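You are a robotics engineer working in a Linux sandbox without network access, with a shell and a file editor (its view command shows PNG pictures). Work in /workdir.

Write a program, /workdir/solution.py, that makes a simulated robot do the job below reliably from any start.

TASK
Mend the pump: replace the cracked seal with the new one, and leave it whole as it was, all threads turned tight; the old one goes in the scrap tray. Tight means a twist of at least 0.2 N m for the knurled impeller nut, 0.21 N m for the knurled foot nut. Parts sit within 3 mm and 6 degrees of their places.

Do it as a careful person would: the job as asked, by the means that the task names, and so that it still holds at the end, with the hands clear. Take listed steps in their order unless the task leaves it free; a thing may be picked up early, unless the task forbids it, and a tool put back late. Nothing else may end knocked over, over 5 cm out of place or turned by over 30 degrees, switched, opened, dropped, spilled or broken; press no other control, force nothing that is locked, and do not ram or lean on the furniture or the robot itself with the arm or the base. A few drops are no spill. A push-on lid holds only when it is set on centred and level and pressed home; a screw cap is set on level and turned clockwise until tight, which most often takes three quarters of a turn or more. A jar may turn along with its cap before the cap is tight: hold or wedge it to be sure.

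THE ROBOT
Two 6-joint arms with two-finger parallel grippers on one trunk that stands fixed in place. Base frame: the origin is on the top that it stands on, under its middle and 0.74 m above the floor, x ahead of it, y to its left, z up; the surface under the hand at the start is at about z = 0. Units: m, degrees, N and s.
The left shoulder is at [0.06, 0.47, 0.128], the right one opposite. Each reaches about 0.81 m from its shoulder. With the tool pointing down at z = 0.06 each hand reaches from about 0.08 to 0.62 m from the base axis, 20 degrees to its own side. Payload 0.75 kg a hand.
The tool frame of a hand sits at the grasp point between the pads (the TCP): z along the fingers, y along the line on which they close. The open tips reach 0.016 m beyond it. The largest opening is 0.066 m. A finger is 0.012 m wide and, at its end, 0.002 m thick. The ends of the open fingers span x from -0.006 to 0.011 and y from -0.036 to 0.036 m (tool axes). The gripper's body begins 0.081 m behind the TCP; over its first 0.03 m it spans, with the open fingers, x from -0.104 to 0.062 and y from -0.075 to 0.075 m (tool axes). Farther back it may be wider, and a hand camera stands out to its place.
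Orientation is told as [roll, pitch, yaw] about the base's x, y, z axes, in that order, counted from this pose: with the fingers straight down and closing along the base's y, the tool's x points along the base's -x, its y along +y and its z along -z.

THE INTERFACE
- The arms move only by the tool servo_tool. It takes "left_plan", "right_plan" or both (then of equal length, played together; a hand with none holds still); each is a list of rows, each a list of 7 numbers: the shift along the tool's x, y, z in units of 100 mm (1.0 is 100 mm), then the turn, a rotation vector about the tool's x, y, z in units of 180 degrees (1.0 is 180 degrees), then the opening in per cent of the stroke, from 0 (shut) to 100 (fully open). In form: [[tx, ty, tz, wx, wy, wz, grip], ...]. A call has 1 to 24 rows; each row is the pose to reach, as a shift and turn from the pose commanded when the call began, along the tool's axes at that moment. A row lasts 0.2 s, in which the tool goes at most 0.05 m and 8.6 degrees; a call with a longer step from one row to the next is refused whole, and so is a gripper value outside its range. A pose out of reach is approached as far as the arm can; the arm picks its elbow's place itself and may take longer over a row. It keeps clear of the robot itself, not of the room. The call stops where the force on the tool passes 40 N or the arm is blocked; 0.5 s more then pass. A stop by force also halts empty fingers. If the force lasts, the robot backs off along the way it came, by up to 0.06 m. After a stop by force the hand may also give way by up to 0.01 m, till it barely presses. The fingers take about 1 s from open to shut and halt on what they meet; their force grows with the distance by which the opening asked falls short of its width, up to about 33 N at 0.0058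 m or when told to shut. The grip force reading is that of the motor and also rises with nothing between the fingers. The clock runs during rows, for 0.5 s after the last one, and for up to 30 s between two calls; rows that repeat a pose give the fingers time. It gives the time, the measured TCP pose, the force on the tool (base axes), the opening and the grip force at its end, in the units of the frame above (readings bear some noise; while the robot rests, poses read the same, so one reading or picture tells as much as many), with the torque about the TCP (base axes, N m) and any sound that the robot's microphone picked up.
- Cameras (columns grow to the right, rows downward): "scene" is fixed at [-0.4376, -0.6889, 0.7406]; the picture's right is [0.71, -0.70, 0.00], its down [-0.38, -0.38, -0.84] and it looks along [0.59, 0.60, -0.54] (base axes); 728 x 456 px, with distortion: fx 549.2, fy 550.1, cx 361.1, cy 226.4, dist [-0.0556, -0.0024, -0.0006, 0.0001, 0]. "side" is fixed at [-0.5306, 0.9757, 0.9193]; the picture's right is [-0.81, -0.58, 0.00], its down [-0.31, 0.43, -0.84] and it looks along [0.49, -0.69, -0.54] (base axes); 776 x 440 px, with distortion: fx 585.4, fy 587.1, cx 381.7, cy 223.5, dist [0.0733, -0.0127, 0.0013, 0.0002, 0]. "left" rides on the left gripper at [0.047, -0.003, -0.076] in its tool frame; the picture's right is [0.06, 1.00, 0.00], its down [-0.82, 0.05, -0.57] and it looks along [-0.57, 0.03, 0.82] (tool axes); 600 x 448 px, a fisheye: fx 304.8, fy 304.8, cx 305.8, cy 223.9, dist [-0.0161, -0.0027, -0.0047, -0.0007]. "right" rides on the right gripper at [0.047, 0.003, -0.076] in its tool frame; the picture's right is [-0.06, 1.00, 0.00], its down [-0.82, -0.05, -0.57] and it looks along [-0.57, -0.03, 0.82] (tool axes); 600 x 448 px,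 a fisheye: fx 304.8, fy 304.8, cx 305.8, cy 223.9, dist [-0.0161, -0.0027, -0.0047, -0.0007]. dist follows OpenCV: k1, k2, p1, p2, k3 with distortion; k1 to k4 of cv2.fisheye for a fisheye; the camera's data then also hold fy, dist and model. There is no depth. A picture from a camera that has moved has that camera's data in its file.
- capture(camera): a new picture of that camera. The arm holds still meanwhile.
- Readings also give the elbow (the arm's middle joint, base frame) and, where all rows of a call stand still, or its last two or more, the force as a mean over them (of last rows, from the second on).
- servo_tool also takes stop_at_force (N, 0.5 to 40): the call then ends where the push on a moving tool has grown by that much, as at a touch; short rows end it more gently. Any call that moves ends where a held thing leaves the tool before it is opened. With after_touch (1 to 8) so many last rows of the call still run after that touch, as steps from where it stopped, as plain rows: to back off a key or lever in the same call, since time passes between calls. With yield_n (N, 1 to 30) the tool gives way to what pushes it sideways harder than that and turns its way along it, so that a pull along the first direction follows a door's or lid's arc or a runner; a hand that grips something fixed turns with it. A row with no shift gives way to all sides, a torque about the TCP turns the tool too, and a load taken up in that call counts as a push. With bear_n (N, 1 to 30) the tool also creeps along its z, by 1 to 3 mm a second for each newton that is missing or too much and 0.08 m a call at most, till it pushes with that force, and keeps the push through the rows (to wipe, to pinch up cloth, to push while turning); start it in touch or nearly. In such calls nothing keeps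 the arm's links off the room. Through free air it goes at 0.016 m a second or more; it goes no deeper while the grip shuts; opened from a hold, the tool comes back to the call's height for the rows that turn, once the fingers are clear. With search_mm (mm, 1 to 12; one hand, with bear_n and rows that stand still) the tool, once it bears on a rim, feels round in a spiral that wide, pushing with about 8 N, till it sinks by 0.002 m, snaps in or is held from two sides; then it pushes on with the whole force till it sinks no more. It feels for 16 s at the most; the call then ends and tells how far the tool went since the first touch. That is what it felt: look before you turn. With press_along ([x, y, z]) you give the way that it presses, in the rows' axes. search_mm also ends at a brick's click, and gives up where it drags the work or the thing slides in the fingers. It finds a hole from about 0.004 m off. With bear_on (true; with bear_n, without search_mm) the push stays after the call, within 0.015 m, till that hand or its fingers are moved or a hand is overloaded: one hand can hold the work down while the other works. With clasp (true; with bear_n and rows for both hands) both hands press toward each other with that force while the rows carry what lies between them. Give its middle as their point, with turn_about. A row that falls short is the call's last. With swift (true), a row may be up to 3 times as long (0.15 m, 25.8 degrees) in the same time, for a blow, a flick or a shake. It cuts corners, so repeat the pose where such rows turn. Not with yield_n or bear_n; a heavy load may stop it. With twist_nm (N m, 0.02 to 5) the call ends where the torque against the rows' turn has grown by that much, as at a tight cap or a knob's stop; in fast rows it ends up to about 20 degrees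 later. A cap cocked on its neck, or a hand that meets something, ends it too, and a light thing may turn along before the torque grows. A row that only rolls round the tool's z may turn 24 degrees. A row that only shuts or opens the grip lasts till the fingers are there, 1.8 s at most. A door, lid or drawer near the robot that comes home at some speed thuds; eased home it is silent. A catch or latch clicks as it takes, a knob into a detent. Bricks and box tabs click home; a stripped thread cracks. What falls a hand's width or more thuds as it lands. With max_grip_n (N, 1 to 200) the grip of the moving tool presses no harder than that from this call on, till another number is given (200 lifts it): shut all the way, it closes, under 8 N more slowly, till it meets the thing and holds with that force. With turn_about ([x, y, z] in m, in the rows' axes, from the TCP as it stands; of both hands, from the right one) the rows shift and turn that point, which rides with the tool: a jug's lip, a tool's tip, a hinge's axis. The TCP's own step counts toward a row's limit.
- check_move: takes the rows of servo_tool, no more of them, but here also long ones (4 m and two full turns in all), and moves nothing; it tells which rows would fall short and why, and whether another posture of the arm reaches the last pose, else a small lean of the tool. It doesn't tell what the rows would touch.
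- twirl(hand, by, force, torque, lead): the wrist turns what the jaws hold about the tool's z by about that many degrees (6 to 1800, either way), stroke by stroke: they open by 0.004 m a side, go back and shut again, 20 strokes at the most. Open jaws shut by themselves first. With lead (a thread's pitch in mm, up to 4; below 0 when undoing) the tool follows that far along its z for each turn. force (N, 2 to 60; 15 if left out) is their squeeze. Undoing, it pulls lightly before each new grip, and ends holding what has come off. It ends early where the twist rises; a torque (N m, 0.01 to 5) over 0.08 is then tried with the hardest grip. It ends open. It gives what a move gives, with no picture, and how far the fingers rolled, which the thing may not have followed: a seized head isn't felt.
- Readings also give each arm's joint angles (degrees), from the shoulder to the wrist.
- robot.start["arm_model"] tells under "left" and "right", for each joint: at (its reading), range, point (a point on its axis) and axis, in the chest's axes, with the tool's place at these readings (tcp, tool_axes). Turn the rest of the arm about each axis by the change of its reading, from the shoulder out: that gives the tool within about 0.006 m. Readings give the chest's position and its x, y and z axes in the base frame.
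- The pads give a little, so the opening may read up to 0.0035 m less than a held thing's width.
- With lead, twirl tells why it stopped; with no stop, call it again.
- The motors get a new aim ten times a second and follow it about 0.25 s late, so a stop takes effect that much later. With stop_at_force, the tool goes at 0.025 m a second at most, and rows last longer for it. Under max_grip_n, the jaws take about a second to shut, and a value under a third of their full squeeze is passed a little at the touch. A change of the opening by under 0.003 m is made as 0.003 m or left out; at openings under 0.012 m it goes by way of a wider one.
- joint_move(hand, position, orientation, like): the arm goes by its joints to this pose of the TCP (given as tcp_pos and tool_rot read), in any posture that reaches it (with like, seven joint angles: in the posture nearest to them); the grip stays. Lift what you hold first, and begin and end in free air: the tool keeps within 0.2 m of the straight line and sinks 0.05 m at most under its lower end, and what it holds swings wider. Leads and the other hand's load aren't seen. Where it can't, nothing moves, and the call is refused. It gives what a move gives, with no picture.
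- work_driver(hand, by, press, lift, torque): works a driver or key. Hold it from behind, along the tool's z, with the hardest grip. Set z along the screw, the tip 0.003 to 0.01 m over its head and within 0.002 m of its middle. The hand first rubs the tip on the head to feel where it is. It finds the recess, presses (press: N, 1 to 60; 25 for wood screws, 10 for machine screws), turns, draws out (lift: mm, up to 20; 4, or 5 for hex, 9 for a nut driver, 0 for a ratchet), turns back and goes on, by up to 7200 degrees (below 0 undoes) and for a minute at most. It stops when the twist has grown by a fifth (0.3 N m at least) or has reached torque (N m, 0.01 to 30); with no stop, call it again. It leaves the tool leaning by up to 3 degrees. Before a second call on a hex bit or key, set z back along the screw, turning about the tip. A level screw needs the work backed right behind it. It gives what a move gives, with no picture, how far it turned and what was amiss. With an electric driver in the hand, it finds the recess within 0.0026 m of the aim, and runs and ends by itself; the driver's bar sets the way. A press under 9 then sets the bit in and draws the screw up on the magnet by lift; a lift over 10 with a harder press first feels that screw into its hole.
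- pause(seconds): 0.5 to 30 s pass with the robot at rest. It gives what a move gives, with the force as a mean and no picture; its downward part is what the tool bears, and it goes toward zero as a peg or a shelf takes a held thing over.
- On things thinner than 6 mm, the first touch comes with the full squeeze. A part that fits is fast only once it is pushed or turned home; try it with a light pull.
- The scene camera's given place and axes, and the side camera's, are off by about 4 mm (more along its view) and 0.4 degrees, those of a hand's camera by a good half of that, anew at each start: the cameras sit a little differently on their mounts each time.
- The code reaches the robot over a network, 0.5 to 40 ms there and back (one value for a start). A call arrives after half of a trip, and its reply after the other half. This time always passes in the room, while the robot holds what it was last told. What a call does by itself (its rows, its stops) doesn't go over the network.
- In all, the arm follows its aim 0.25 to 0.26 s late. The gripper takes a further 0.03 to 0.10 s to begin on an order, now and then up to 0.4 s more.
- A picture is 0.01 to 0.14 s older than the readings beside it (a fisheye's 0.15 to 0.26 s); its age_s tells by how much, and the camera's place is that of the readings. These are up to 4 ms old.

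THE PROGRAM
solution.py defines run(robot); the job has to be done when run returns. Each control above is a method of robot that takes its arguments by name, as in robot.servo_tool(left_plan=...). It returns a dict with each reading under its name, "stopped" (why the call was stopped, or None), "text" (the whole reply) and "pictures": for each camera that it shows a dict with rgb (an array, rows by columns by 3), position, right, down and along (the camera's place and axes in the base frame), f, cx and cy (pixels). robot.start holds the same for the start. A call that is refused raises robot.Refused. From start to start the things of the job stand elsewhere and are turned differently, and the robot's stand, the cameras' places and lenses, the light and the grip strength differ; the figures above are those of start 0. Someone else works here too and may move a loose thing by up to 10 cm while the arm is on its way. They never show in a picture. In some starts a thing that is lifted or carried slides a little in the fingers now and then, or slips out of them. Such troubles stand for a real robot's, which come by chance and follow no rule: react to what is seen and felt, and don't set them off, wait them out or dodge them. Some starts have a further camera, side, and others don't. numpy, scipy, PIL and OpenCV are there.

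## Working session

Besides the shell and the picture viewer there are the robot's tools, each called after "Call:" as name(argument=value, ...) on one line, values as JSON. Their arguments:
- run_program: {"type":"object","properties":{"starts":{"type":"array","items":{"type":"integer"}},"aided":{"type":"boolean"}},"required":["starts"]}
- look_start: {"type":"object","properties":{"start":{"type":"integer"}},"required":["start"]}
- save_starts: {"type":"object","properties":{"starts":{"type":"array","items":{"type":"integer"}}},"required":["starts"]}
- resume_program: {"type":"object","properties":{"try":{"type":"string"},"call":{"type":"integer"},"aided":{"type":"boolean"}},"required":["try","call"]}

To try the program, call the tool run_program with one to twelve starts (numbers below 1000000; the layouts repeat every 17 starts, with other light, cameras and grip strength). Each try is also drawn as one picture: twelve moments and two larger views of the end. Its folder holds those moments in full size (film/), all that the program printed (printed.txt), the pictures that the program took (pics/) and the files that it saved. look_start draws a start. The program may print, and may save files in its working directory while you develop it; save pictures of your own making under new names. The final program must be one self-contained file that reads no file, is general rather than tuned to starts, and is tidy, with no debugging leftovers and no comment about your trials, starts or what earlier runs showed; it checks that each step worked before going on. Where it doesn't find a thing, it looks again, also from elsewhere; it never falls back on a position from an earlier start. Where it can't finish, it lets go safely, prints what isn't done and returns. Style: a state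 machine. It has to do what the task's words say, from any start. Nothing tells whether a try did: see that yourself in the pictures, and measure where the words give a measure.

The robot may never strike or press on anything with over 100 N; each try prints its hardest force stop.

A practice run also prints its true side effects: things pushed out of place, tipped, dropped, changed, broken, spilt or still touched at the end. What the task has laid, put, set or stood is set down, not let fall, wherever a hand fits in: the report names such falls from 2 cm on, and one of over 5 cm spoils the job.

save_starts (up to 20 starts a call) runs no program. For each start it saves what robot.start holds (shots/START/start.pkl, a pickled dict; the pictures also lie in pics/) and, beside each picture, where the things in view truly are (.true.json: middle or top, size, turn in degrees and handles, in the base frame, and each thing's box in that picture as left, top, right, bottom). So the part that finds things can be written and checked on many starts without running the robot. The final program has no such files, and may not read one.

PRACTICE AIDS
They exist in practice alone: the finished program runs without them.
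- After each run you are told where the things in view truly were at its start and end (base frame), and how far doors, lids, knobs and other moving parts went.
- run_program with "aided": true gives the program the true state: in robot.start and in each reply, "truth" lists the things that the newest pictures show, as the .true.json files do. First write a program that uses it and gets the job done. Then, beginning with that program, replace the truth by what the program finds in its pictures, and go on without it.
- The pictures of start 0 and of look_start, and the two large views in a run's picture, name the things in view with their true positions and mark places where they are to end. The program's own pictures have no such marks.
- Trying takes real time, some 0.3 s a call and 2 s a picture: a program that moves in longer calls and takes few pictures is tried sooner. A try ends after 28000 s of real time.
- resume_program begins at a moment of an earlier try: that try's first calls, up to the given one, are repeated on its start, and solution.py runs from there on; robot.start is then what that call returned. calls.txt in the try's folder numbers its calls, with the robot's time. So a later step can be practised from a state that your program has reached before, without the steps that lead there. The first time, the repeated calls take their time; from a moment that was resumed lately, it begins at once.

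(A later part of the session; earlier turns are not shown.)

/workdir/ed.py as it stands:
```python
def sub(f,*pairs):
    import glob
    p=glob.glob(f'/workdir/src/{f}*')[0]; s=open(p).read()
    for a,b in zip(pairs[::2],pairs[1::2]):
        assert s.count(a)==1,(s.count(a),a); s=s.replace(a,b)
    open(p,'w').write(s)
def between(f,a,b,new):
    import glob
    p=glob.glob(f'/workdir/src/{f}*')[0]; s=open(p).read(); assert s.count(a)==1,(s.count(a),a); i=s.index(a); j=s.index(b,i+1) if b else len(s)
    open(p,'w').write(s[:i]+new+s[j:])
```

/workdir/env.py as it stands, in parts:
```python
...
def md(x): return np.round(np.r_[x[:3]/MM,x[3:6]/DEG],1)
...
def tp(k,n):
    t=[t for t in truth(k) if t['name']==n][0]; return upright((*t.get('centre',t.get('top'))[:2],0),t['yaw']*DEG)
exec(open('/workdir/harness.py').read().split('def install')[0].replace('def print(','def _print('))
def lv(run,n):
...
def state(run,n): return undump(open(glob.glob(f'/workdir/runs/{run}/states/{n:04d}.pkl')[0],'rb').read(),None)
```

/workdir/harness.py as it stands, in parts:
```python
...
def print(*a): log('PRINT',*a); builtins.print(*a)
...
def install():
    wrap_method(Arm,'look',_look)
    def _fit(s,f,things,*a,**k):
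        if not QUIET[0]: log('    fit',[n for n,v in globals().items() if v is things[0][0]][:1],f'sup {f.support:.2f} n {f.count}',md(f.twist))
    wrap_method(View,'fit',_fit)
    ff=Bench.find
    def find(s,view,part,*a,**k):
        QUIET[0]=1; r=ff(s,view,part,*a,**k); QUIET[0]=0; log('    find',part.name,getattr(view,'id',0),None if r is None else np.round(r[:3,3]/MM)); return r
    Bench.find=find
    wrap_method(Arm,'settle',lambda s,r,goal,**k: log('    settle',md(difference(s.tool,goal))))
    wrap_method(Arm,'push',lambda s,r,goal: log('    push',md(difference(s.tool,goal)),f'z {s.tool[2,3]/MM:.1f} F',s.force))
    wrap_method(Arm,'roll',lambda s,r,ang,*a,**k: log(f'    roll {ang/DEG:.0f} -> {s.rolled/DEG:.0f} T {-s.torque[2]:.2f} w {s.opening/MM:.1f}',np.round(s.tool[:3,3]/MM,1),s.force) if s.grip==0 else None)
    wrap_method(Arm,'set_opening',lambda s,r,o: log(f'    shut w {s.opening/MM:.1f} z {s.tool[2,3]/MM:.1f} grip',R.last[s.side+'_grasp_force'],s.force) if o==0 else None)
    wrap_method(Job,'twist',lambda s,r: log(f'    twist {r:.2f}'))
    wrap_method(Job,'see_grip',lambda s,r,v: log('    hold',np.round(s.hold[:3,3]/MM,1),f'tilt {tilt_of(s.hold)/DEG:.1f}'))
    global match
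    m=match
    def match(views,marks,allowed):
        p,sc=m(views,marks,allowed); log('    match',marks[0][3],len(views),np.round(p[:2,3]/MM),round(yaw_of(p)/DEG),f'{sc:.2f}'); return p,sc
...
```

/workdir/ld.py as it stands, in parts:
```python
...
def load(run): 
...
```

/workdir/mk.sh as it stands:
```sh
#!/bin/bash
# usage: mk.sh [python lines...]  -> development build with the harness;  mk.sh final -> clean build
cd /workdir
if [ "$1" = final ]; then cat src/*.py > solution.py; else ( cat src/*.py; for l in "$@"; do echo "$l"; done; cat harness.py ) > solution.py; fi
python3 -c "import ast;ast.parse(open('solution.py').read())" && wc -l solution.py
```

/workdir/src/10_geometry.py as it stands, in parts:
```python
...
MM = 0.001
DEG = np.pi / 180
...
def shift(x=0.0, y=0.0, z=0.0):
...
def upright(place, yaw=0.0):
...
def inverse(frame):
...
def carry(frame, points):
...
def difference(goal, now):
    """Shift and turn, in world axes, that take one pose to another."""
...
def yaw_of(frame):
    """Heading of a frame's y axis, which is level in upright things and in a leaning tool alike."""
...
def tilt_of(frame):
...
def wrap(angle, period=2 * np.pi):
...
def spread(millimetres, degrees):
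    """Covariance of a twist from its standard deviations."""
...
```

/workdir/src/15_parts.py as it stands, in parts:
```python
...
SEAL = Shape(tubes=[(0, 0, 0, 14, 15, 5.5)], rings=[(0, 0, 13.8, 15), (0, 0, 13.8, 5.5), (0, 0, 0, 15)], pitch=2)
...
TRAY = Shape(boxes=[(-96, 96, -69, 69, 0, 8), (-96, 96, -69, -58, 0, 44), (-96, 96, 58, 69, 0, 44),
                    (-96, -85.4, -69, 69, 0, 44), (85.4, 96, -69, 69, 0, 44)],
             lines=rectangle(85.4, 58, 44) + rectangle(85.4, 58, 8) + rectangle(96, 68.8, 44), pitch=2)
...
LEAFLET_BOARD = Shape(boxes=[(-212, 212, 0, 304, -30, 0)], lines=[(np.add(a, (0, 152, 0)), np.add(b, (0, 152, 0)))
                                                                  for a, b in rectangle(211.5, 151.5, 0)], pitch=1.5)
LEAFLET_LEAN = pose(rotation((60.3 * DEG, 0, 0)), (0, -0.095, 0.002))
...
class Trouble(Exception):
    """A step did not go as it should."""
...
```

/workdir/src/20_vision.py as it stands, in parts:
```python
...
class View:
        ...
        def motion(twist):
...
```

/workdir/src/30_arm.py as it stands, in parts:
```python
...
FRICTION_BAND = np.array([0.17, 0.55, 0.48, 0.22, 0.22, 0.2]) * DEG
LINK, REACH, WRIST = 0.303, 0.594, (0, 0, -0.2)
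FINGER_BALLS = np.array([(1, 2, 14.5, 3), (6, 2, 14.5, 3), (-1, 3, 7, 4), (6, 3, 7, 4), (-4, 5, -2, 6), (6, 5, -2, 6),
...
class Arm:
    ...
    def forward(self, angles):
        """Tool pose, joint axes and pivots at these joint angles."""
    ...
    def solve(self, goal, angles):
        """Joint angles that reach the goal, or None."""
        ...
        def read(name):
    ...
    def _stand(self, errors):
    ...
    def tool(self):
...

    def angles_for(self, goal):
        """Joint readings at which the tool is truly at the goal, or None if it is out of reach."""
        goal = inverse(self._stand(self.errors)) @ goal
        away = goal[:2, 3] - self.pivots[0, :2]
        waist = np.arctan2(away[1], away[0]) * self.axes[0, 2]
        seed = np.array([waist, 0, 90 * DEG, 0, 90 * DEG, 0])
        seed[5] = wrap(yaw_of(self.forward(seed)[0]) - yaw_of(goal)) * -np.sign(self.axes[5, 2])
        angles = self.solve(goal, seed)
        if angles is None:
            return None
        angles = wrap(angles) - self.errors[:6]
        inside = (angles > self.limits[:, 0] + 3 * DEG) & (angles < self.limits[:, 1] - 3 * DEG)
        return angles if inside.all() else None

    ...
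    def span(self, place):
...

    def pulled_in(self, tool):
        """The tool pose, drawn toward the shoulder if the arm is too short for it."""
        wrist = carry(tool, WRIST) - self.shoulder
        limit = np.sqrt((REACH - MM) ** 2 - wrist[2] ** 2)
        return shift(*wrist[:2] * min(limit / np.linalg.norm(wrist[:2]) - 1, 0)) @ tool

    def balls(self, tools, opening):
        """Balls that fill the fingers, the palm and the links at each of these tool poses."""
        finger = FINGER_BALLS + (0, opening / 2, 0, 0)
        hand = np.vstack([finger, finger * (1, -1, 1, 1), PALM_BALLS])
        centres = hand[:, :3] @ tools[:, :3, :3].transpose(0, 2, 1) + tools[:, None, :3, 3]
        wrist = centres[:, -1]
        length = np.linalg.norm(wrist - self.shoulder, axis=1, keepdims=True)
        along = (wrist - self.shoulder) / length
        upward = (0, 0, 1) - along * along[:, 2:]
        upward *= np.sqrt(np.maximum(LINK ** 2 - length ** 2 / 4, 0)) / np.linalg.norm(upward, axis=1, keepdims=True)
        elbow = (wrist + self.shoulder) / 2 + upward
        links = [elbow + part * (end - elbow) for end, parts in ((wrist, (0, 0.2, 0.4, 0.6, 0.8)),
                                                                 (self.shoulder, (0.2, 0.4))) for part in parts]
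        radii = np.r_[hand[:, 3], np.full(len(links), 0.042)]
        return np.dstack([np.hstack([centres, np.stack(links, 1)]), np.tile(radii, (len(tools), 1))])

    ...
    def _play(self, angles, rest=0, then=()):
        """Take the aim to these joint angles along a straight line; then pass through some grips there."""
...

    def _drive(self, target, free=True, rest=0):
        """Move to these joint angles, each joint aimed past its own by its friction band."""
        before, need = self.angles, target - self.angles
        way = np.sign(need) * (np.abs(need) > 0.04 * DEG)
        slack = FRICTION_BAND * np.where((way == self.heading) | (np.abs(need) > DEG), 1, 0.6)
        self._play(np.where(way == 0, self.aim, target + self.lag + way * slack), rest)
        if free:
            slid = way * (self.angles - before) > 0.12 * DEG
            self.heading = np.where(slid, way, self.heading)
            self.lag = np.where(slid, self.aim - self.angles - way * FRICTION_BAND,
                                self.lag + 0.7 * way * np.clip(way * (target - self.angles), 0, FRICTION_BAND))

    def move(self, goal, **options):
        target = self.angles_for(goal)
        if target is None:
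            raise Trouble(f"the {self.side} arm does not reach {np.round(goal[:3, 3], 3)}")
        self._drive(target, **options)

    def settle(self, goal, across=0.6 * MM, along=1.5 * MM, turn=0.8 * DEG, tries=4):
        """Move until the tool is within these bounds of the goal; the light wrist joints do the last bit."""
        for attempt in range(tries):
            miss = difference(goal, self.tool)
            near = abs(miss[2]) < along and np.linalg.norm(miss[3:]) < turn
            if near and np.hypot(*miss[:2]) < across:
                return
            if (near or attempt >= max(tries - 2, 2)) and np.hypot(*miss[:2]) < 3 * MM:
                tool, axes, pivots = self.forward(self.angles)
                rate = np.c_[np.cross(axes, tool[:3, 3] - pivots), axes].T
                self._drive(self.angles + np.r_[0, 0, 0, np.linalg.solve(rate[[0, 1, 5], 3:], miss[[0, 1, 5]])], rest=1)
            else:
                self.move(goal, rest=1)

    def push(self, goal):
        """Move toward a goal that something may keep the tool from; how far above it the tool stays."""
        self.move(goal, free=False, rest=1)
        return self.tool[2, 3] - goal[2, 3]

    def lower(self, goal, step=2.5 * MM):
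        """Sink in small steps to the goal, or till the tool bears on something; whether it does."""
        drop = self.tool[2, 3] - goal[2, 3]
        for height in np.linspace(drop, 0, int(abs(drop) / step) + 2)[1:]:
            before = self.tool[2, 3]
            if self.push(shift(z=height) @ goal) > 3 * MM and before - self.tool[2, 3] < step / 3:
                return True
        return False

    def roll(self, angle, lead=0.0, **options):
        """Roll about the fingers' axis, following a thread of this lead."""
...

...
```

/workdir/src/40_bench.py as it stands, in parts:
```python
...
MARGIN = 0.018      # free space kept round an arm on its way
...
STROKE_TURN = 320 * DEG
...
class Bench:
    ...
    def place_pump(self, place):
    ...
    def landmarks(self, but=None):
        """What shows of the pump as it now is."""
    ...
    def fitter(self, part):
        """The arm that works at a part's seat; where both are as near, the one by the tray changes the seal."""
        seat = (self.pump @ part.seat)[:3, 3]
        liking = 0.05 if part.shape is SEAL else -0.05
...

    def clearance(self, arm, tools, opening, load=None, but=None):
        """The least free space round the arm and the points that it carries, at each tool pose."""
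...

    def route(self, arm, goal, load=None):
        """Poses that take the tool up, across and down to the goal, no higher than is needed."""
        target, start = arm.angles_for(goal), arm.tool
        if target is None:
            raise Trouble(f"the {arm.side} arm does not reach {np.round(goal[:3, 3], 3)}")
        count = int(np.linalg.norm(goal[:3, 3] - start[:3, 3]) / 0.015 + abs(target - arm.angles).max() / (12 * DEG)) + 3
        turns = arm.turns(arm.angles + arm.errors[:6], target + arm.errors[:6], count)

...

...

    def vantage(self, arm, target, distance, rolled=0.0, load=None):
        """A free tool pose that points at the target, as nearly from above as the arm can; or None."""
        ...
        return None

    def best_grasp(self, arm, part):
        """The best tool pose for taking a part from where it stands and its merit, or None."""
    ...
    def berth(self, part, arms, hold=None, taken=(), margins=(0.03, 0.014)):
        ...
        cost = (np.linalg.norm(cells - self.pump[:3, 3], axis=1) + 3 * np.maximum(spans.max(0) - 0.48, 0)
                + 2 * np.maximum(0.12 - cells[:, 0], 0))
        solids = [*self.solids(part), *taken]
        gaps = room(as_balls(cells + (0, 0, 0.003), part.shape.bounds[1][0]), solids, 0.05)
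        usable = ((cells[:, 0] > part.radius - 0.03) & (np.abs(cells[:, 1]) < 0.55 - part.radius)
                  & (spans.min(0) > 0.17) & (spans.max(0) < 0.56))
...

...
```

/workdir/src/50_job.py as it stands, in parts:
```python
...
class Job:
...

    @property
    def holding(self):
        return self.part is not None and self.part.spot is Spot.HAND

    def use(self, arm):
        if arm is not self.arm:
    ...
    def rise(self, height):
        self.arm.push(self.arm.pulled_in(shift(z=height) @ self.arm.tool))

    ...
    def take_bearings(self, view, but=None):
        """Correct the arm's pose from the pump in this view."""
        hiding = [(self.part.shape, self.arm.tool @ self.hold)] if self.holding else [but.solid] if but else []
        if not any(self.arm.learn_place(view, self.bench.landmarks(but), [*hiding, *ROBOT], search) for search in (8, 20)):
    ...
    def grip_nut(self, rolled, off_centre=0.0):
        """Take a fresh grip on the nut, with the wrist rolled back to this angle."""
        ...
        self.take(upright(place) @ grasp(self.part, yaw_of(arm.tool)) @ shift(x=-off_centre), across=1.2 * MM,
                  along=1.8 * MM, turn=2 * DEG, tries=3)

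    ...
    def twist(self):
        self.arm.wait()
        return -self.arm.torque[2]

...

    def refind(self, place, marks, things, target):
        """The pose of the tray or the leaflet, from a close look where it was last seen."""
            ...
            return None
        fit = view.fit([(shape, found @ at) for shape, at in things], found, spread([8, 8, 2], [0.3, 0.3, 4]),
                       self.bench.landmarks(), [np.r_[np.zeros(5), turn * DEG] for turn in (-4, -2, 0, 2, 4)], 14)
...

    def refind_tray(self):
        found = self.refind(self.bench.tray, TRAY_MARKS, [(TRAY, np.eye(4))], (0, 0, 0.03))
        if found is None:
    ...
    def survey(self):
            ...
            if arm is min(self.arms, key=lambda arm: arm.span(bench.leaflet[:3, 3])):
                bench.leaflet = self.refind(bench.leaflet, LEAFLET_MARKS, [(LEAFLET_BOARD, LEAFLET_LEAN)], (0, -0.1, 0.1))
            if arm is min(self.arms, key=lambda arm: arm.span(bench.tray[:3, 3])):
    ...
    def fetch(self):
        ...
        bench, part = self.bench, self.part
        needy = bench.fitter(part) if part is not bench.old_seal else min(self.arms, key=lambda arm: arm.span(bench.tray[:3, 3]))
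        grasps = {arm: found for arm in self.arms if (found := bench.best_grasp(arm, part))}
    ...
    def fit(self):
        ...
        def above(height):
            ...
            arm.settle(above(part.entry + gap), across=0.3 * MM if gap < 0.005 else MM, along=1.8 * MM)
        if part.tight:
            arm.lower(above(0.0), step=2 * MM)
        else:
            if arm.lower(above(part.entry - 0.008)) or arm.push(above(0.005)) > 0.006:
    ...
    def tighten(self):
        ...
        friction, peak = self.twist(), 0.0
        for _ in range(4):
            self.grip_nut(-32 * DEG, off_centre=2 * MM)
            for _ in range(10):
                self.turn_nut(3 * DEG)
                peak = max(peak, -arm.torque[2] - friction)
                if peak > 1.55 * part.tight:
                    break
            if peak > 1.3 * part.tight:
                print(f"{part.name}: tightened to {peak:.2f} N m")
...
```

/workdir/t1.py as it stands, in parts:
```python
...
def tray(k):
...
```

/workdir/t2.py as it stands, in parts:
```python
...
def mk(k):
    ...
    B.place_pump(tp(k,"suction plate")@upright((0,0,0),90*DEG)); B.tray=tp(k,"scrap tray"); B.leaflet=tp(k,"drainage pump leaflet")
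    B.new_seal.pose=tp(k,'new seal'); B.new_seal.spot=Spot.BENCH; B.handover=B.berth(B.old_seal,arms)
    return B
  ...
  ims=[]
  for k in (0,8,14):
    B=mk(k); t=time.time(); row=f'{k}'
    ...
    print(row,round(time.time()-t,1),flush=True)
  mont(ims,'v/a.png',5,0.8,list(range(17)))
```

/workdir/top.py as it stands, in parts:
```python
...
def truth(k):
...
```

View /workdir/v/a.png

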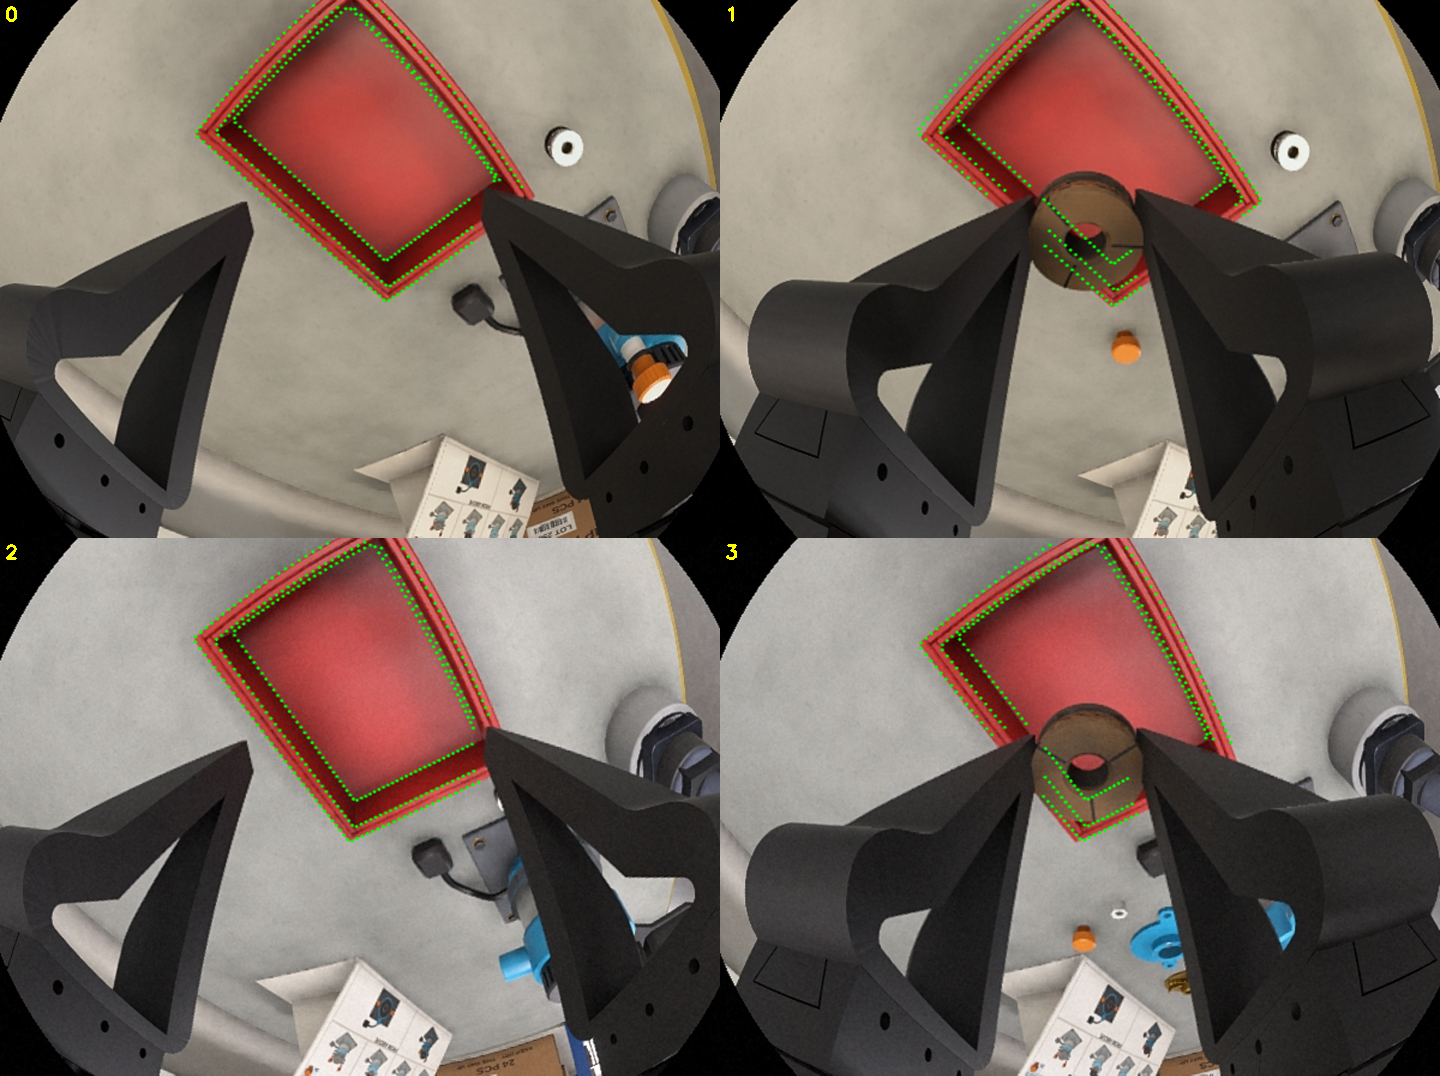

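```bash
cd /workdir && cat > l4.py <<'E'
exec(open('env.py').read())
for run,n,k in (('018_start18',70,1),('018_start18',398,1),('018_start30',70,13),('018_start30',490,13)):
    v,J=lv(run,n); B=J.bench; a=J.arm
    print(run,n,np.round(a.errors[:6]/DEG,2),md(a.errors[6:12]),np.round(a.errors[12:15]/MM,1),round(a.errors[15]/DEG,2), np.round(a.angles/DEG,1))
    t=tp(k,'scrap tray')@shift(); t=shift(.002,.002)@t
    hide=[(SEAL,a.tool@J.hold)] if J.holding else []
    for sp in (spread([10,10,1],[.2,.2,8]),spread([10,10,6],[1,1,8])):
        fit=v.fit([(TRAY,t)],t,sp,B.landmarks()+hide,[np.r_[0,0,z*MM,0,0,0] for z in (0,)],12)
        f=fit.motion@t; print('   ',np.round(f[:3,3]/MM,1),md(fit.twist),round(fit.support,2))
E
python3 l4.py
```

```text
018_start18 70 [-0.16 -0.6   0.32  1.26  0.9   0.15] 1.0 -0.1 0.6 0.1 -0.0 0.1 [ 6.3  3.4 -0.2] 0.01 [ 52.1 -23.  119.9  -0.4  82.    0.1]
    [ 223.1 -257.3   -1. ] -0.7 1.1 -1.0 -0.0 0.1 0.1 0.9
    [ 223.2 -257.3   -1.2] -0.7 1.2 -1.2 0.1 0.3 0.2 0.89
018_start18 398 [-0.23 -0.43  0.39  1.25  0.7   0.06] 1.0 -0.1 0.6 0.1 -0.0 0.1 [6.3 3.2 0.1] -0.02 [ 52.3 -22.5 119.9  -1.1  82.3   0.6]
    [ 223.5 -257.6   -1.9] -0.4 1.5 -1.9 -0.1 0.1 0.1 0.84
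    [ 223.6 -257.6   -2.1] -0.4 1.6 -2.1 -0.0 0.3 0.1 0.84
018_start30 70 [-0.66 -0.48  0.22  1.3   2.17  2.65] -0.8 -1.0 1.1 -0.0 0.2 0.2 [6.4 3.4 0.2] -0.13 [ 64.3  -6.9 105.   -1.1  79.9  -2.2]
    [ 222.2 -159.    -0.3] 1.0 0.2 -0.3 0.1 0.0 -0.3 0.9
    [ 222.3 -159.    -0.4] 1.0 0.3 -0.4 0.2 0.0 -0.3 0.9
018_start30 490 [-0.66 -0.48  0.22  1.3   2.17  2.65] -0.8 -1.0 1.1 -0.0 0.2 0.2 [6.4 3.4 0.2] -0.13 [ 63.9  -8.5 106.6  -1.3  78.9  -2.1]
    [ 222.2 -158.7   -0.1] 0.7 0.2 -0.1 0.0 0.1 -0.4 0.78
    [ 222.3 -158.7   -0.2] 0.7 0.3 -0.2 0.2 0.1 -0.3 0.78
```

```bash
cd /workdir && cat > p1.py <<'E'
from ed import *
between('30',"    def angles_for(self, goal):","    @property\n    def rolled",'''    def _posture(self, goal):
        goal = inverse(self._stand(self.errors)) @ goal
        away = goal[:2, 3] - self.pivots[0, :2]
        waist = np.arctan2(away[1], away[0]) * self.axes[0, 2]
        seed = np.array([waist, 0, 90 * DEG, 0, 90 * DEG, 0])
        seed[5] = wrap(yaw_of(self.forward(seed)[0]) - yaw_of(goal)) * -np.sign(self.axes[5, 2])
        angles = self.solve(goal, seed)
        return None if angles is None else wrap(angles) - self.errors[:6]

    def angles_for(self, goal):
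        """Joint readings at which the tool is truly at the goal, or None if it is out of reach."""
        angles = self._posture(goal)
        if angles is None or np.any(np.abs(angles - self.limits.mean(1)) > np.ptp(self.limits, axis=1) / 2 - 3 * DEG):
            return None
        return angles

''')
between('30',"    def pulled_in(self, tool):","    def balls(",'''    def nearest(self, tool):
        """The tool pose, drawn in if the arm is too short for it and leant if a joint would pass its end."""
        wrist = carry(tool, WRIST) - self.shoulder
        limit = np.sqrt(max((REACH - MM) ** 2 - wrist[2] ** 2, 0.01))
        tool = shift(*wrist[:2] * min(limit / np.linalg.norm(wrist[:2]) - 1, 0)) @ tool
        angles = self._posture(tool)
        if angles is None:
            return tool
        angles = np.clip(angles, self.limits[:, 0] + 4 * DEG, self.limits[:, 1] - 4 * DEG)
        return self._stand(self.errors) @ self.forward(angles + self.errors[:6])[0]

''')
between('30',"    def _drive(self, target","    def move(",'''    def _drive(self, target, free=True, rest=0):
        """Move to these joint angles, each joint aimed past its own by its lag and its friction band."""
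        before, need = self.angles, target - self.angles
        way = np.sign(need) * (np.abs(need) > 0.04 * DEG)
        slack = FRICTION_BAND * np.where((way == self.heading) | (np.abs(need) > DEG), 1, 0.6)
        self._play(np.where(way == 0, self.aim, target + self.lag + way * slack), rest)
        went = np.sign(self.angles - before) * (np.abs(self.angles - before) > 0.12 * DEG)
        if free:
            self.lag = self.lag + 0.7 * way * np.clip(way * (target - self.angles), 0, FRICTION_BAND)
        else:
            went *= (went == way) * (abs(self.force[2]) < FREE_FORCE)
        self.heading = np.where(went == 0, self.heading, went)
        self.lag = np.where(went == 0, self.lag, self.aim - self.angles - went * FRICTION_BAND)

''')
between('30',"    def settle(","    def push(",'''    def settle(self, goal, across=0.6 * MM, along=1.5 * MM, turn=0.8 * DEG, tries=5):
        """Move until the tool is within these bounds of the goal; the light wrist joints do the last bit."""
        for attempt in range(tries):
            miss, patience = difference(goal, self.tool), 1 if attempt < 2 else 1.7
            near = abs(miss[2]) < patience * along and np.linalg.norm(miss[3:]) < patience * turn
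            if near and np.hypot(*miss[:2]) < across:
                return
            if near and np.hypot(*miss[:2]) < 3 * MM:
                tool, axes, pivots = self.forward(self.angles)
                rate = np.c_[np.cross(axes, tool[:3, 3] - pivots), axes].T[[0, 1, 5], 3:]
                self._drive(self.angles + np.r_[0, 0, 0, np.linalg.solve(rate, miss[[0, 1, 5]])], rest=1)
            else:
                self.move(goal, rest=1)

''')
between('30',"    def lower(","    def roll(",'''    def lower(self, goal, step=2.2 * MM):
        """Sink in small steps to the goal, or till the tool bears on something; whether it does."""
        for height in np.arange(self.tool[2, 3] - goal[2, 3] - step, -step / 2, -step):
            before = self.tool[2, 3]
            short = self.push(shift(z=height) @ goal)
            held_up = before - self.tool[2, 3] < step / 2
            if self.force[2] > 2.5 * FREE_FORCE or held_up and (self.force[2] > 1.45 * FREE_FORCE or short > 5 * MM):
                return True
        return False

''')
sub('30',"LINK, REACH,","FREE_FORCE = 6.5  # the most that the joints' friction shows as a force when the tool sinks freely\nLINK, REACH,")
between('40',"        count = int(np.linalg.norm(goal[:3, 3] - start","    def vantage(",'''
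        def least(first, last):
            """The least free space on the straight way between two tool poses."""
            ends = [arm.angles if tool is start else arm.angles_for(tool) for tool in (first, last)]
            if ends[0] is None or ends[1] is None:
                return -1.0
            count = int(np.linalg.norm((last - first)[:3, 3]) / 0.015 + abs(ends[1] - ends[0]).max() / (12 * DEG)) + 2
            tools = map(pose, arm.turns(*ends + arm.errors[:6], count), np.linspace(first[:3, 3], last[:3, 3], count))
            return self.clearance(arm, np.array([*tools]), arm.opening, load).min()

        def raised(tool, height, at_foot):
            """The tool pose lifted to this height, and how much less room it has on the way than at the foot."""
            if height < tool[2, 3] + 0.005:
                return tool, 0.0
            top = arm.nearest(shift(z=height - tool[2, 3]) @ tool)
            return top, max(at_foot - 3 * MM - least(tool, top), 0)

        at_start, at_goal = (min(least(tool, tool), MARGIN) for tool in (start, goal))
        if np.linalg.norm((goal - start)[:2, 3]) < 0.015 and least(start, goal) > min(at_start, at_goal) - MM:
            return [goal]
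        best, way = -np.inf, None
        for height in np.arange(0.07, 0.36, 0.02):
            (first, lack), (last, more) = raised(start, height, at_start), raised(goal, height, at_goal)
            free = min(least(first, last), MARGIN) - lack - more
            if free > best + MM:
                best, way = free, [first] * (first is not start) + [last] * (last is not goal) + [goal]
            if free >= MARGIN - MM:
                break
        if best < 4 * MM:
            raise Trouble(f"the {arm.side} arm has no free way to {np.round(goal[:3, 3], 3)}")
        return way

''')
sub('40',"        target, start = arm.angles_for(goal), arm.tool\n        if target is None:","        start = arm.tool\n        if arm.angles_for(goal) is None:",
 "+ 2 * np.maximum(0.12 - cells[:, 0], 0))","+ 2 * np.maximum(0.12 - cells[:, 0], 0) + 2 * np.maximum(0.27 - spans.min(0), 0))",
 """        if part.tight:
            turns = [ahead + STROKE_TURN / 2] * int(tilt_of(hold) < 6 * DEG)
""","""        if tilt_of(hold) > (6 if part.tight else 15) * DEG:
            return None
        if part.tight:
            turns = [ahead + STROKE_TURN / 2]
""",
 '''        """The arm that works at a part's seat; where both are as near, the one by the tray changes the seal."""
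''','''        """The arm that works at a part's seat; where both are as near, the one by the tray changes the seal."""
''',
 "    def clearance(",'''    def deliverer(self, part):
        """The arm that brings a part to where it is to end."""
        if part is self.old_seal:
            return min(self.arms, key=lambda arm: arm.span(self.tray[:3, 3]))
        return self.fitter(part)

    def clearance(''')
s=open('src/50_job.py').read()
s=s.replace("bench.fitter(part) if part is not bench.old_seal else min(self.arms, key=lambda arm: arm.span(bench.tray[:3, 3]))","bench.deliverer(part)").replace('pulled_in','nearest')
open('src/50_job.py','w').write(s)
between('50',"        fit = view.fit([(shape, found @ at)","    def refind_tray",'''        turns = [np.r_[np.zeros(5), turn * DEG] for turn in range(-14, 15, 2)]
        fits = [(view.fit([(shape, near @ at)], near, spread([10, 10, 1.5], [0.3, 0.3, 8]),
                          self.bench.landmarks() + self.load(), turns, 20), near) for near in (place, found)]
        fit, near = max(fits, key=lambda pair: pair[0].support)
        found = fit.motion @ near if fit.support > 0.55 else found
        return upright((*found[:2, 3], 0), yaw_of(found))

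''')
sub('50',"def refind(self, place, marks, things, target):","def refind(self, place, marks, shape, at, target):",
 "[(TRAY, np.eye(4))], (0, 0, 0.03))","TRAY, np.eye(4), (0, 0, 0.03))",
 "[(LEAFLET_BOARD, LEAFLET_LEAN)], (0, -0.1, 0.1))","LEAFLET_BOARD, LEAFLET_LEAN, (0, -0.1, 0.1))",
 "    def use(self, arm):",'''    def load(self):
        """The held part as a solid, if there is one."""
        return [(self.part.shape, self.arm.tool @ self.hold)] if self.holding else []

    def use(self, arm):''',
 "hiding = [(self.part.shape, self.arm.tool @ self.hold)] if self.holding else [but.solid] if but else []","hiding = self.load() + ([but.solid] if but else [])",
 "        return -self.arm.torque[2]","        return self.arm.torque[2]",
 "peak = max(peak, -arm.torque[2] - friction)","peak = max(peak, arm.torque[2] - friction)",
 "        for _ in range(4):\n            self.grip_nut(-32","        for reserve in (1.35, 1.3, 1.2, 1.1):\n            self.grip_nut(-32",
 "if peak > 1.3 * part.tight:","if peak > reserve * part.tight:",
 "along=1.8 * MM, turn=2 * DEG, tries=3)","along=1.5 * MM, turn=2 * DEG, tries=4)",
 "        self.arm.push(self.arm.nearest(shift(z=height) @ self.arm.tool))","        if self.arm.tool[2, 3] < 0.3:\n            self.arm.push(self.arm.nearest(shift(z=height) @ self.arm.tool))",
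 "arm.lower(above(0.0), step=2 * MM)","arm.lower(above(0.0))")
s=open('harness.py').read().replace("{-s.torque[2]:.2f}","{s.torque[2]:.2f}"); open('harness.py','w').write(s)
E
python3 p1.py && sed -i 's/for k in (0,8,14)/for k in (0,8,13,14)/' t2.py && time python3 t2.py && cat > l2.py <<'E'
exec(open('env.py').read())
J=state('018_start30',504); B=J.bench
a=J.arms[0]; t=B.best_grasp(a,B.new_seal)[0]; t0=time.time()
for w in B.route(a,shift(z=.05)@t): print(np.round(w[:3,3],3),round(tilt_of(w)/DEG))
print(time.time()-t0)
E
python3 l2.py
```

```text
0 l0.23 l0.21 l0.23 l0.21 l0.21 l0.21 l0.19 TROUBLE impeller there is no room on the bench for the impeller 9.1
8 l0.23 l0.21 l0.21 l0.21 l0.21 l0.21 l0.19 l0.21 l0.19 | l tilt 0 yaw -2 free 8 | r tilt 0 yaw -2 free 8 3.3
13 l0.21 l0.21 l0.23 l0.21 l0.21 l0.21 l0.19 l0.21 l0.19 | l tilt 22 yaw -69 free 8 | r tilt 22 yaw -69 free 8 2.7
14 l0.23 l0.21 l0.23 l0.21 l0.21 l0.21 l0.21 l0.21 l0.19 | l tilt 12 yaw -158 free 12 | r - 2.9
[0.154 0.004 0.186] 19
[ 0.159 -0.014  0.071] 22
0.06641483306884766
real	0m18.566s
user	0m20.760s
sys	0m0.136s
```

View /workdir/v/a.png

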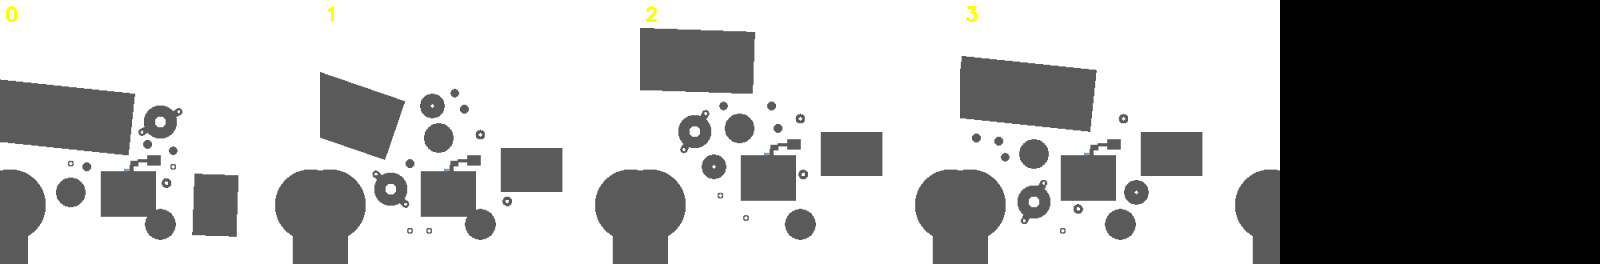

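```bash
cd /workdir && python3 -c "
exec(open('env.py').read())
for k in range(17):
    print(k,[ (n[:5],*np.round(tp(k,n)[:2,3]/MM).astype(int).tolist(),round(yaw_of(tp(k,n))/DEG)) for n in ('suction plate','new seal','scrap tray','drainage pump leaflet')])
print([t['name'] for t in truth(0)])"
```

```text
0 [('sucti', 95, 100, -90), ('new s', 129, -19, -75), ('scrap', 60, -172, 178), ('drain', 334, 300, -96)]
1 [('sucti', 145, 0, -90), ('new s', 100, -162, 75), ('scrap', 220, -260, -90), ('drain', 510, 341, -89)]
2 [('sucti', 145, 50, -90), ('new s', 115, -84, 142), ('scrap', 220, -210, -90), ('drain', 587, 232, -92)]
3 [('sucti', 145, 0, -90), ('new s', 42, -161, -124), ('scrap', 176, -213, -80), ('drain', 517, 208, -90)]
4 [('sucti', 145, 50, -90), ('new s', 65, -202, 114), ('scrap', 220, -210, -90), ('drain', 417, 267, -101)]
5 [('sucti', 145, 150, -90), ('new s', 124, 33, 28), ('scrap', 220, -110, -90), ('drain', 547, 376, -97)]
6 [('sucti', 145, 100, -90), ('new s', 11, -202, -144), ('scrap', 179, -95, 76), ('drain', 600, 321, -75)]
7 [('sucti', 145, 100, -90), ('new s', 245, -16, 109), ('scrap', 220, -160, -90), ('drain', 431, 428, -87)]
8 [('sucti', 95, 100, -90), ('new s', 72, -84, -12), ('scrap', 170, -160, -90), ('drain', 362, 467, -109)]
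9 [('sucti', 145, 0, -90), ('new s', 91, 100, 52), ('scrap', 220, -260, -90), ('drain', 479, 178, -97)]
10 [('sucti', 145, 100, -90), ('new s', 119, -40, -97), ('scrap', 220, -160, -90), ('drain', 535, 293, -111)]
11 [('sucti', 145, 50, -90), ('new s', 82, -124, -40), ('scrap', 220, -210, -90), ('drain', 575, 233, -106)]
12 [('sucti', 145, 0, -90), ('new s', -5, -208, -2), ('scrap', 220, -260, -90), ('drain', 535, 171, -90)]
13 [('sucti', 145, 100, -90), ('new s', 156, -9, -29), ('scrap', 220, -160, -90), ('drain', 512, 357, -92)]
14 [('sucti', 145, 100, -90), ('new s', 48, 132, -8), ('scrap', 220, -160, -90), ('drain', 408, 295, -96)]
15 [('sucti', 145, 100, -90), ('new s', 6, -195, 39), ('scrap', 175, -111, 70), ('drain', 381, 384, -69)]
16 [('sucti', 145, 50, -90), ('new s', 119, -145, 159), ('scrap', 220, -210, -90), ('drain', 443, 346, -100)]
['new seal', 'suction plate', 'strainer basket', 'stud spacer', 'stud spacer', 'knurled foot nut', 'knurled foot nut', 'scrap tray', 'drainage pump leaflet']
```

```bash
cd /workdir && python3 - <<'E'
from ed import *
sub('40',"cells[:, 0] > part.radius - 0.03","cells[:, 0] > part.radius - 0.055","+ 2 * np.maximum(0.27 - spans.min(0), 0))","+ 1.5 * np.maximum(0.26 - spans.min(0), 0))")
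s=open('t2.py').read()
s=s.replace("for k in (0,8,13,14):","for k in eval(sys.argv[1]):").replace("    B.new_seal.pose=tp(k,'new seal');","    rj=lambda m,d: upright((*np.random.randn(2)*m*MM,0),np.random.randn()*d*DEG)\n    B.place_pump(B.pump@rj(2,.3)); B.tray=B.tray@rj(3,1); B.leaflet=B.leaflet@rj(5,1.5)\n    B.new_seal.pose=tp(k,'new seal')@rj(2,1);").replace("list(range(17))","list(range(40))")
open('t2.py','w').write(s)
E
python3 t2.py "[0]*8+[15,15]" > o1.txt & python3 t2.py "range(1,17)" > o2.txt; wait; cat o1.txt o2.txt
```

```text
0 l0.23 l0.21 l0.23 l0.21 l0.21 l0.21 l0.19 l0.21 l0.21 | l tilt 12 yaw -96 free 14 | r tilt 22 yaw 74 free 15 7.4
0 l0.23 l0.21 l0.23 l0.21 l0.21 l0.21 l0.19 l0.21 l0.21 | l tilt 12 yaw -96 free 13 | r tilt 12 yaw 74 free 9 7.8
0 l0.23 l0.21 l0.23 l0.21 l0.21 l0.21 l0.21 l0.21 l0.21 | l tilt 0 yaw -98 free 7 | r tilt 12 yaw -38 free 13 7.2
0 l0.35 l0.21 l0.23 l0.21 l0.21 l0.21 l0.21 l0.21 l0.21 | l tilt 12 yaw -96 free 17 | r tilt 22 yaw 74 free 17 6.8
0 l0.23 l0.21 l0.23 l0.21 l0.21 l0.21 l0.19 l0.21 l0.19 | l tilt 22 yaw -85 free 19 | r tilt 22 yaw -65 free 14 8.3
0 l0.23 l0.21 l0.23 l0.21 l0.21 l0.21 l0.21 l0.21 l0.21 | l tilt 12 yaw -105 free 14 | r tilt 22 yaw 75 free 13 9.2
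0 l0.23 l0.21 l0.23 l0.21 l0.21 l0.17 l0.21 l0.21 l0.21 | l tilt 0 yaw -97 free 9 | r tilt 12 yaw -37 free 14 8.0
0 l0.23 l0.21 l0.23 l0.21 l0.21 l0.21 l0.21 l0.21 l0.21 | l tilt 12 yaw -107 free 15 | r tilt 22 yaw 73 free 14 6.7
15 l0.21 l0.21 l0.23 l0.21 l0.21 l0.21 l0.21 l0.21 direct l0.21 | l tilt 32 yaw -130 free 10 | r tilt 0 yaw 100 free 27 2.8
15 l0.21 l0.21 l0.23 l0.21 l0.21 l0.21 l0.21 l0.21 direct l0.21 | l tilt 32 yaw -130 free 6 | r tilt 0 yaw 100 free 22 3.0
1 r0.21 l0.21 l0.23 r0.21 l0.21 l0.21 l0.19 l0.21 direct r0.21 | l tilt 22 yaw -44 free 13 | r tilt 0 yaw 26 free 14 3.2
2 r0.21 l0.21 l0.23 r0.21 l0.21 l0.21 l0.19 l0.21 l0.19 | l tilt 0 yaw -77 free 10 | r tilt 12 yaw 103 free 13 3.5
3 r0.21 l0.21 l0.23 r0.21 l0.21 l0.21 l0.19 l0.21 direct r0.21 | l tilt 22 yaw -83 free 5 | r tilt 0 yaw 157 free 15 3.3
4 r0.21 l0.21 l0.23 r0.21 l0.21 l0.21 l0.21 l0.21 l0.19 | l tilt 32 yaw -93 free 21 | r tilt 0 yaw 87 free 37 3.1
5 l0.21 l0.21 l0.23 l0.21 l0.21 l0.21 l0.19 l0.21 direct l0.21 | l tilt 22 yaw -71 free 14 | r tilt 22 yaw -71 free 14 3.9
6 l0.21 l0.21 l0.23 l0.21 l0.21 l0.21 l0.21 l0.21 direct l0.21 | l tilt 32 yaw -104 free 17 | r tilt 0 yaw 106 free 37 3.1
7 l0.23 l0.21 l0.21 l0.21 l0.21 l0.21 l0.21 l0.21 l0.19 | l tilt 0 yaw -93 free 8 | r tilt 0 yaw 77 free 7 3.8
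8 l0.23 l0.21 l0.21 l0.21 l0.21 l0.21 l0.25 l0.21 l0.19 | l tilt 0 yaw -11 free 5 | r tilt 0 yaw 169 free 5 3.7
9 r0.21 l0.21 l0.23 r0.21 l0.21 l0.21 l0.21 l0.21 direct r0.21 | l tilt 22 yaw -87 free 6 | r - 3.8
10 l0.21 l0.21 l0.23 l0.21 l0.21 l0.21 l0.19 l0.21 l0.19 | l tilt 0 yaw -76 free 13 | r tilt 0 yaw -76 free 13 3.4
11 r0.21 l0.21 l0.23 r0.21 l0.21 l0.21 l0.19 l0.21 l0.19 | l tilt 12 yaw -91 free 26 | r tilt 0 yaw 89 free 22 3.5
12 r0.21 l0.21 l0.23 r0.21 l0.21 l0.21 l0.19 l0.21 direct r0.21 | l tilt 32 yaw 59 free 24 | r tilt 0 yaw 109 free 40 2.9
13 l0.21 l0.21 l0.23 l0.21 l0.21 l0.21 l0.19 l0.21 l0.19 | l tilt 22 yaw -69 free 8 | r tilt 22 yaw -69 free 8 4.4
14 l0.21 l0.21 l0.23 l0.21 l0.21 l0.21 l0.19 l0.21 l0.19 | l tilt 22 yaw 173 free 15 | r - 3.8
15 l0.21 l0.21 l0.23 l0.21 l0.21 l0.21 l0.19 l0.21 direct l0.21 | l tilt 32 yaw -111 free 13 | r tilt 0 yaw 99 free 32 3.3
16 r0.21 l0.21 l0.23 r0.21 l0.21 l0.21 l0.19 l0.21 l0.19 | l tilt 22 yaw 150 free 14 | r tilt 0 yaw -0 free 11 3.6
```

```bash
cd /workdir && ./mk.sh
```

```text
1709 solution.py
```

Call:
run_program(starts=[34,43])

```text
start 34: the program ran to its end; ended at 1476 s after 943 calls; force stops 0; side effects: none; picture: runs/019_start34/film.png
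truly, at the start (base frame, m): new seal middle [0.129, -0.019, 0.007], turned -75.0 degrees; suction plate middle [0.095, 0.1, 0.134], turned -90.0 degrees; strainer basket middle [0.095, 0.1, 0.15], turned -90.0 degrees; stud spacer middle [0.095, 0.166, 0.137], turned -90.0 degrees; stud spacer middle [0.095, 0.034, 0.137], turned -90.0 degrees; knurled foot nut middle [0.095, 0.166, 0.161], turned -90.0 degrees; knurled foot nut middle [0.095, 0.034, 0.161], turned -90.0 degrees; scrap tray top [0.06, -0.172, 0.008], turned 178.0 degrees; drainage pump leaflet middle [0.334, 0.3, 0.133], turned -96.0 degrees
truly, at the end (base frame, m): new seal middle [0.059, -0.173, 0.015], turned 94.0 degrees; open impeller middle [-0.016, 0.238, 0.012], turned -114.0 degrees; suction plate middle [0.334, 0.001, 0.01], turned -59.0 degrees; strainer basket middle [0.113, 0.29, 0.02], turned -11.0 degrees; stud spacer middle [0.255, 0.018, 0.007], turned -104.0 degrees; stud spacer middle [0.164, 0.221, 0.007], turned 76.0 degrees; knurled foot nut middle [-0.039, 0.14, 0.013], turned 90.0 degrees; knurled foot nut middle [0.193, 0.34, 0.013], turned -135.0 degrees; knurled impeller nut middle [0.203, -0.062, 0.007], turned 152.0 degrees; cracked seal middle [0.078, -0.096, 0.014], turned 3.0 degrees; scrap tray top [0.06, -0.172, 0.008], turned 178.0 degrees; drainage pump leaflet middle [0.334, 0.3, 0.133], turned -96.0 degrees
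scrap: stopped in row 7 (right hand): the held thing left the tool; the commanded pose is now the measured one
fetch: the new seal is not where it was
search: the new seal is nowhere to be seen
search: the new seal is nowhere to be seen
search: the new seal is nowhere to be seen
search: the new seal is nowhere to be seen
search: the new seal is nowhere to be seen
search: the new seal is nowhere to be seen
UNDONE 9 troubles 8 t 1476 real 1163

start 43: the program ran to its end; ended at 20 s after 23 calls; force stops 0; side effects: none; picture: runs/019_start43/film.png
truly, at the start (base frame, m): new seal middle [0.091, 0.1, 0.007], turned 52.0 degrees; suction plate middle [0.145, 0.0, 0.134], turned -90.0 degrees; strainer basket middle [0.145, 0.0, 0.15], turned -90.0 degrees; stud spacer middle [0.145, 0.066, 0.137], turned -90.0 degrees; stud spacer middle [0.145, -0.066, 0.137], turned -90.0 degrees; knurled foot nut middle [0.145, 0.066, 0.161], turned -90.0 degrees; knurled foot nut middle [0.145, -0.066, 0.161], turned -90.0 degrees; scrap tray top [0.22, -0.26, 0.008], turned -90.0 degrees; drainage pump leaflet middle [0.479, 0.178, 0.133], turned -97.0 degrees; scrap tray middle [0.22, -0.26, 0.022], turned -90.0 degrees
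truly, at the end (base frame, m): new seal middle [0.091, 0.1, 0.007], turned 52.0 degrees; suction plate middle [0.145, 0.0, 0.134], turned -90.0 degrees; strainer basket middle [0.145, 0.0, 0.15], turned -90.0 degrees; stud spacer middle [0.145, 0.066, 0.137], turned -90.0 degrees; stud spacer middle [0.145, -0.066, 0.137], turned -90.0 degrees; knurled foot nut middle [0.145, 0.066, 0.161], turned -90.0 degrees; knurled foot nut middle [0.145, -0.066, 0.161], turned -90.0 degrees; scrap tray top [0.22, -0.26, 0.008], turned -90.0 degrees; scrap tray middle [0.22, -0.26, 0.022], turned -90.0 degrees; drainage pump leaflet middle [0.479, 0.178, 0.133], turned -97.0 degrees
survey: the left arm does not reach [0.279 0.077 0.323]
recover: the left arm does not reach [0.279 0.077 0.323]
recover: the left arm does not reach [0.279 0.077 0.323]
recover: the left arm does not reach [0.279 0.077 0.323]
recover: the left arm does not reach [0.279 0.077 0.323]
recover: the left arm does not reach [0.279 0.077 0.323]
recover: the left arm does not reach [0.279 0.077 0.323]
UNDONE 2 troubles 7 t 20 real 25
```

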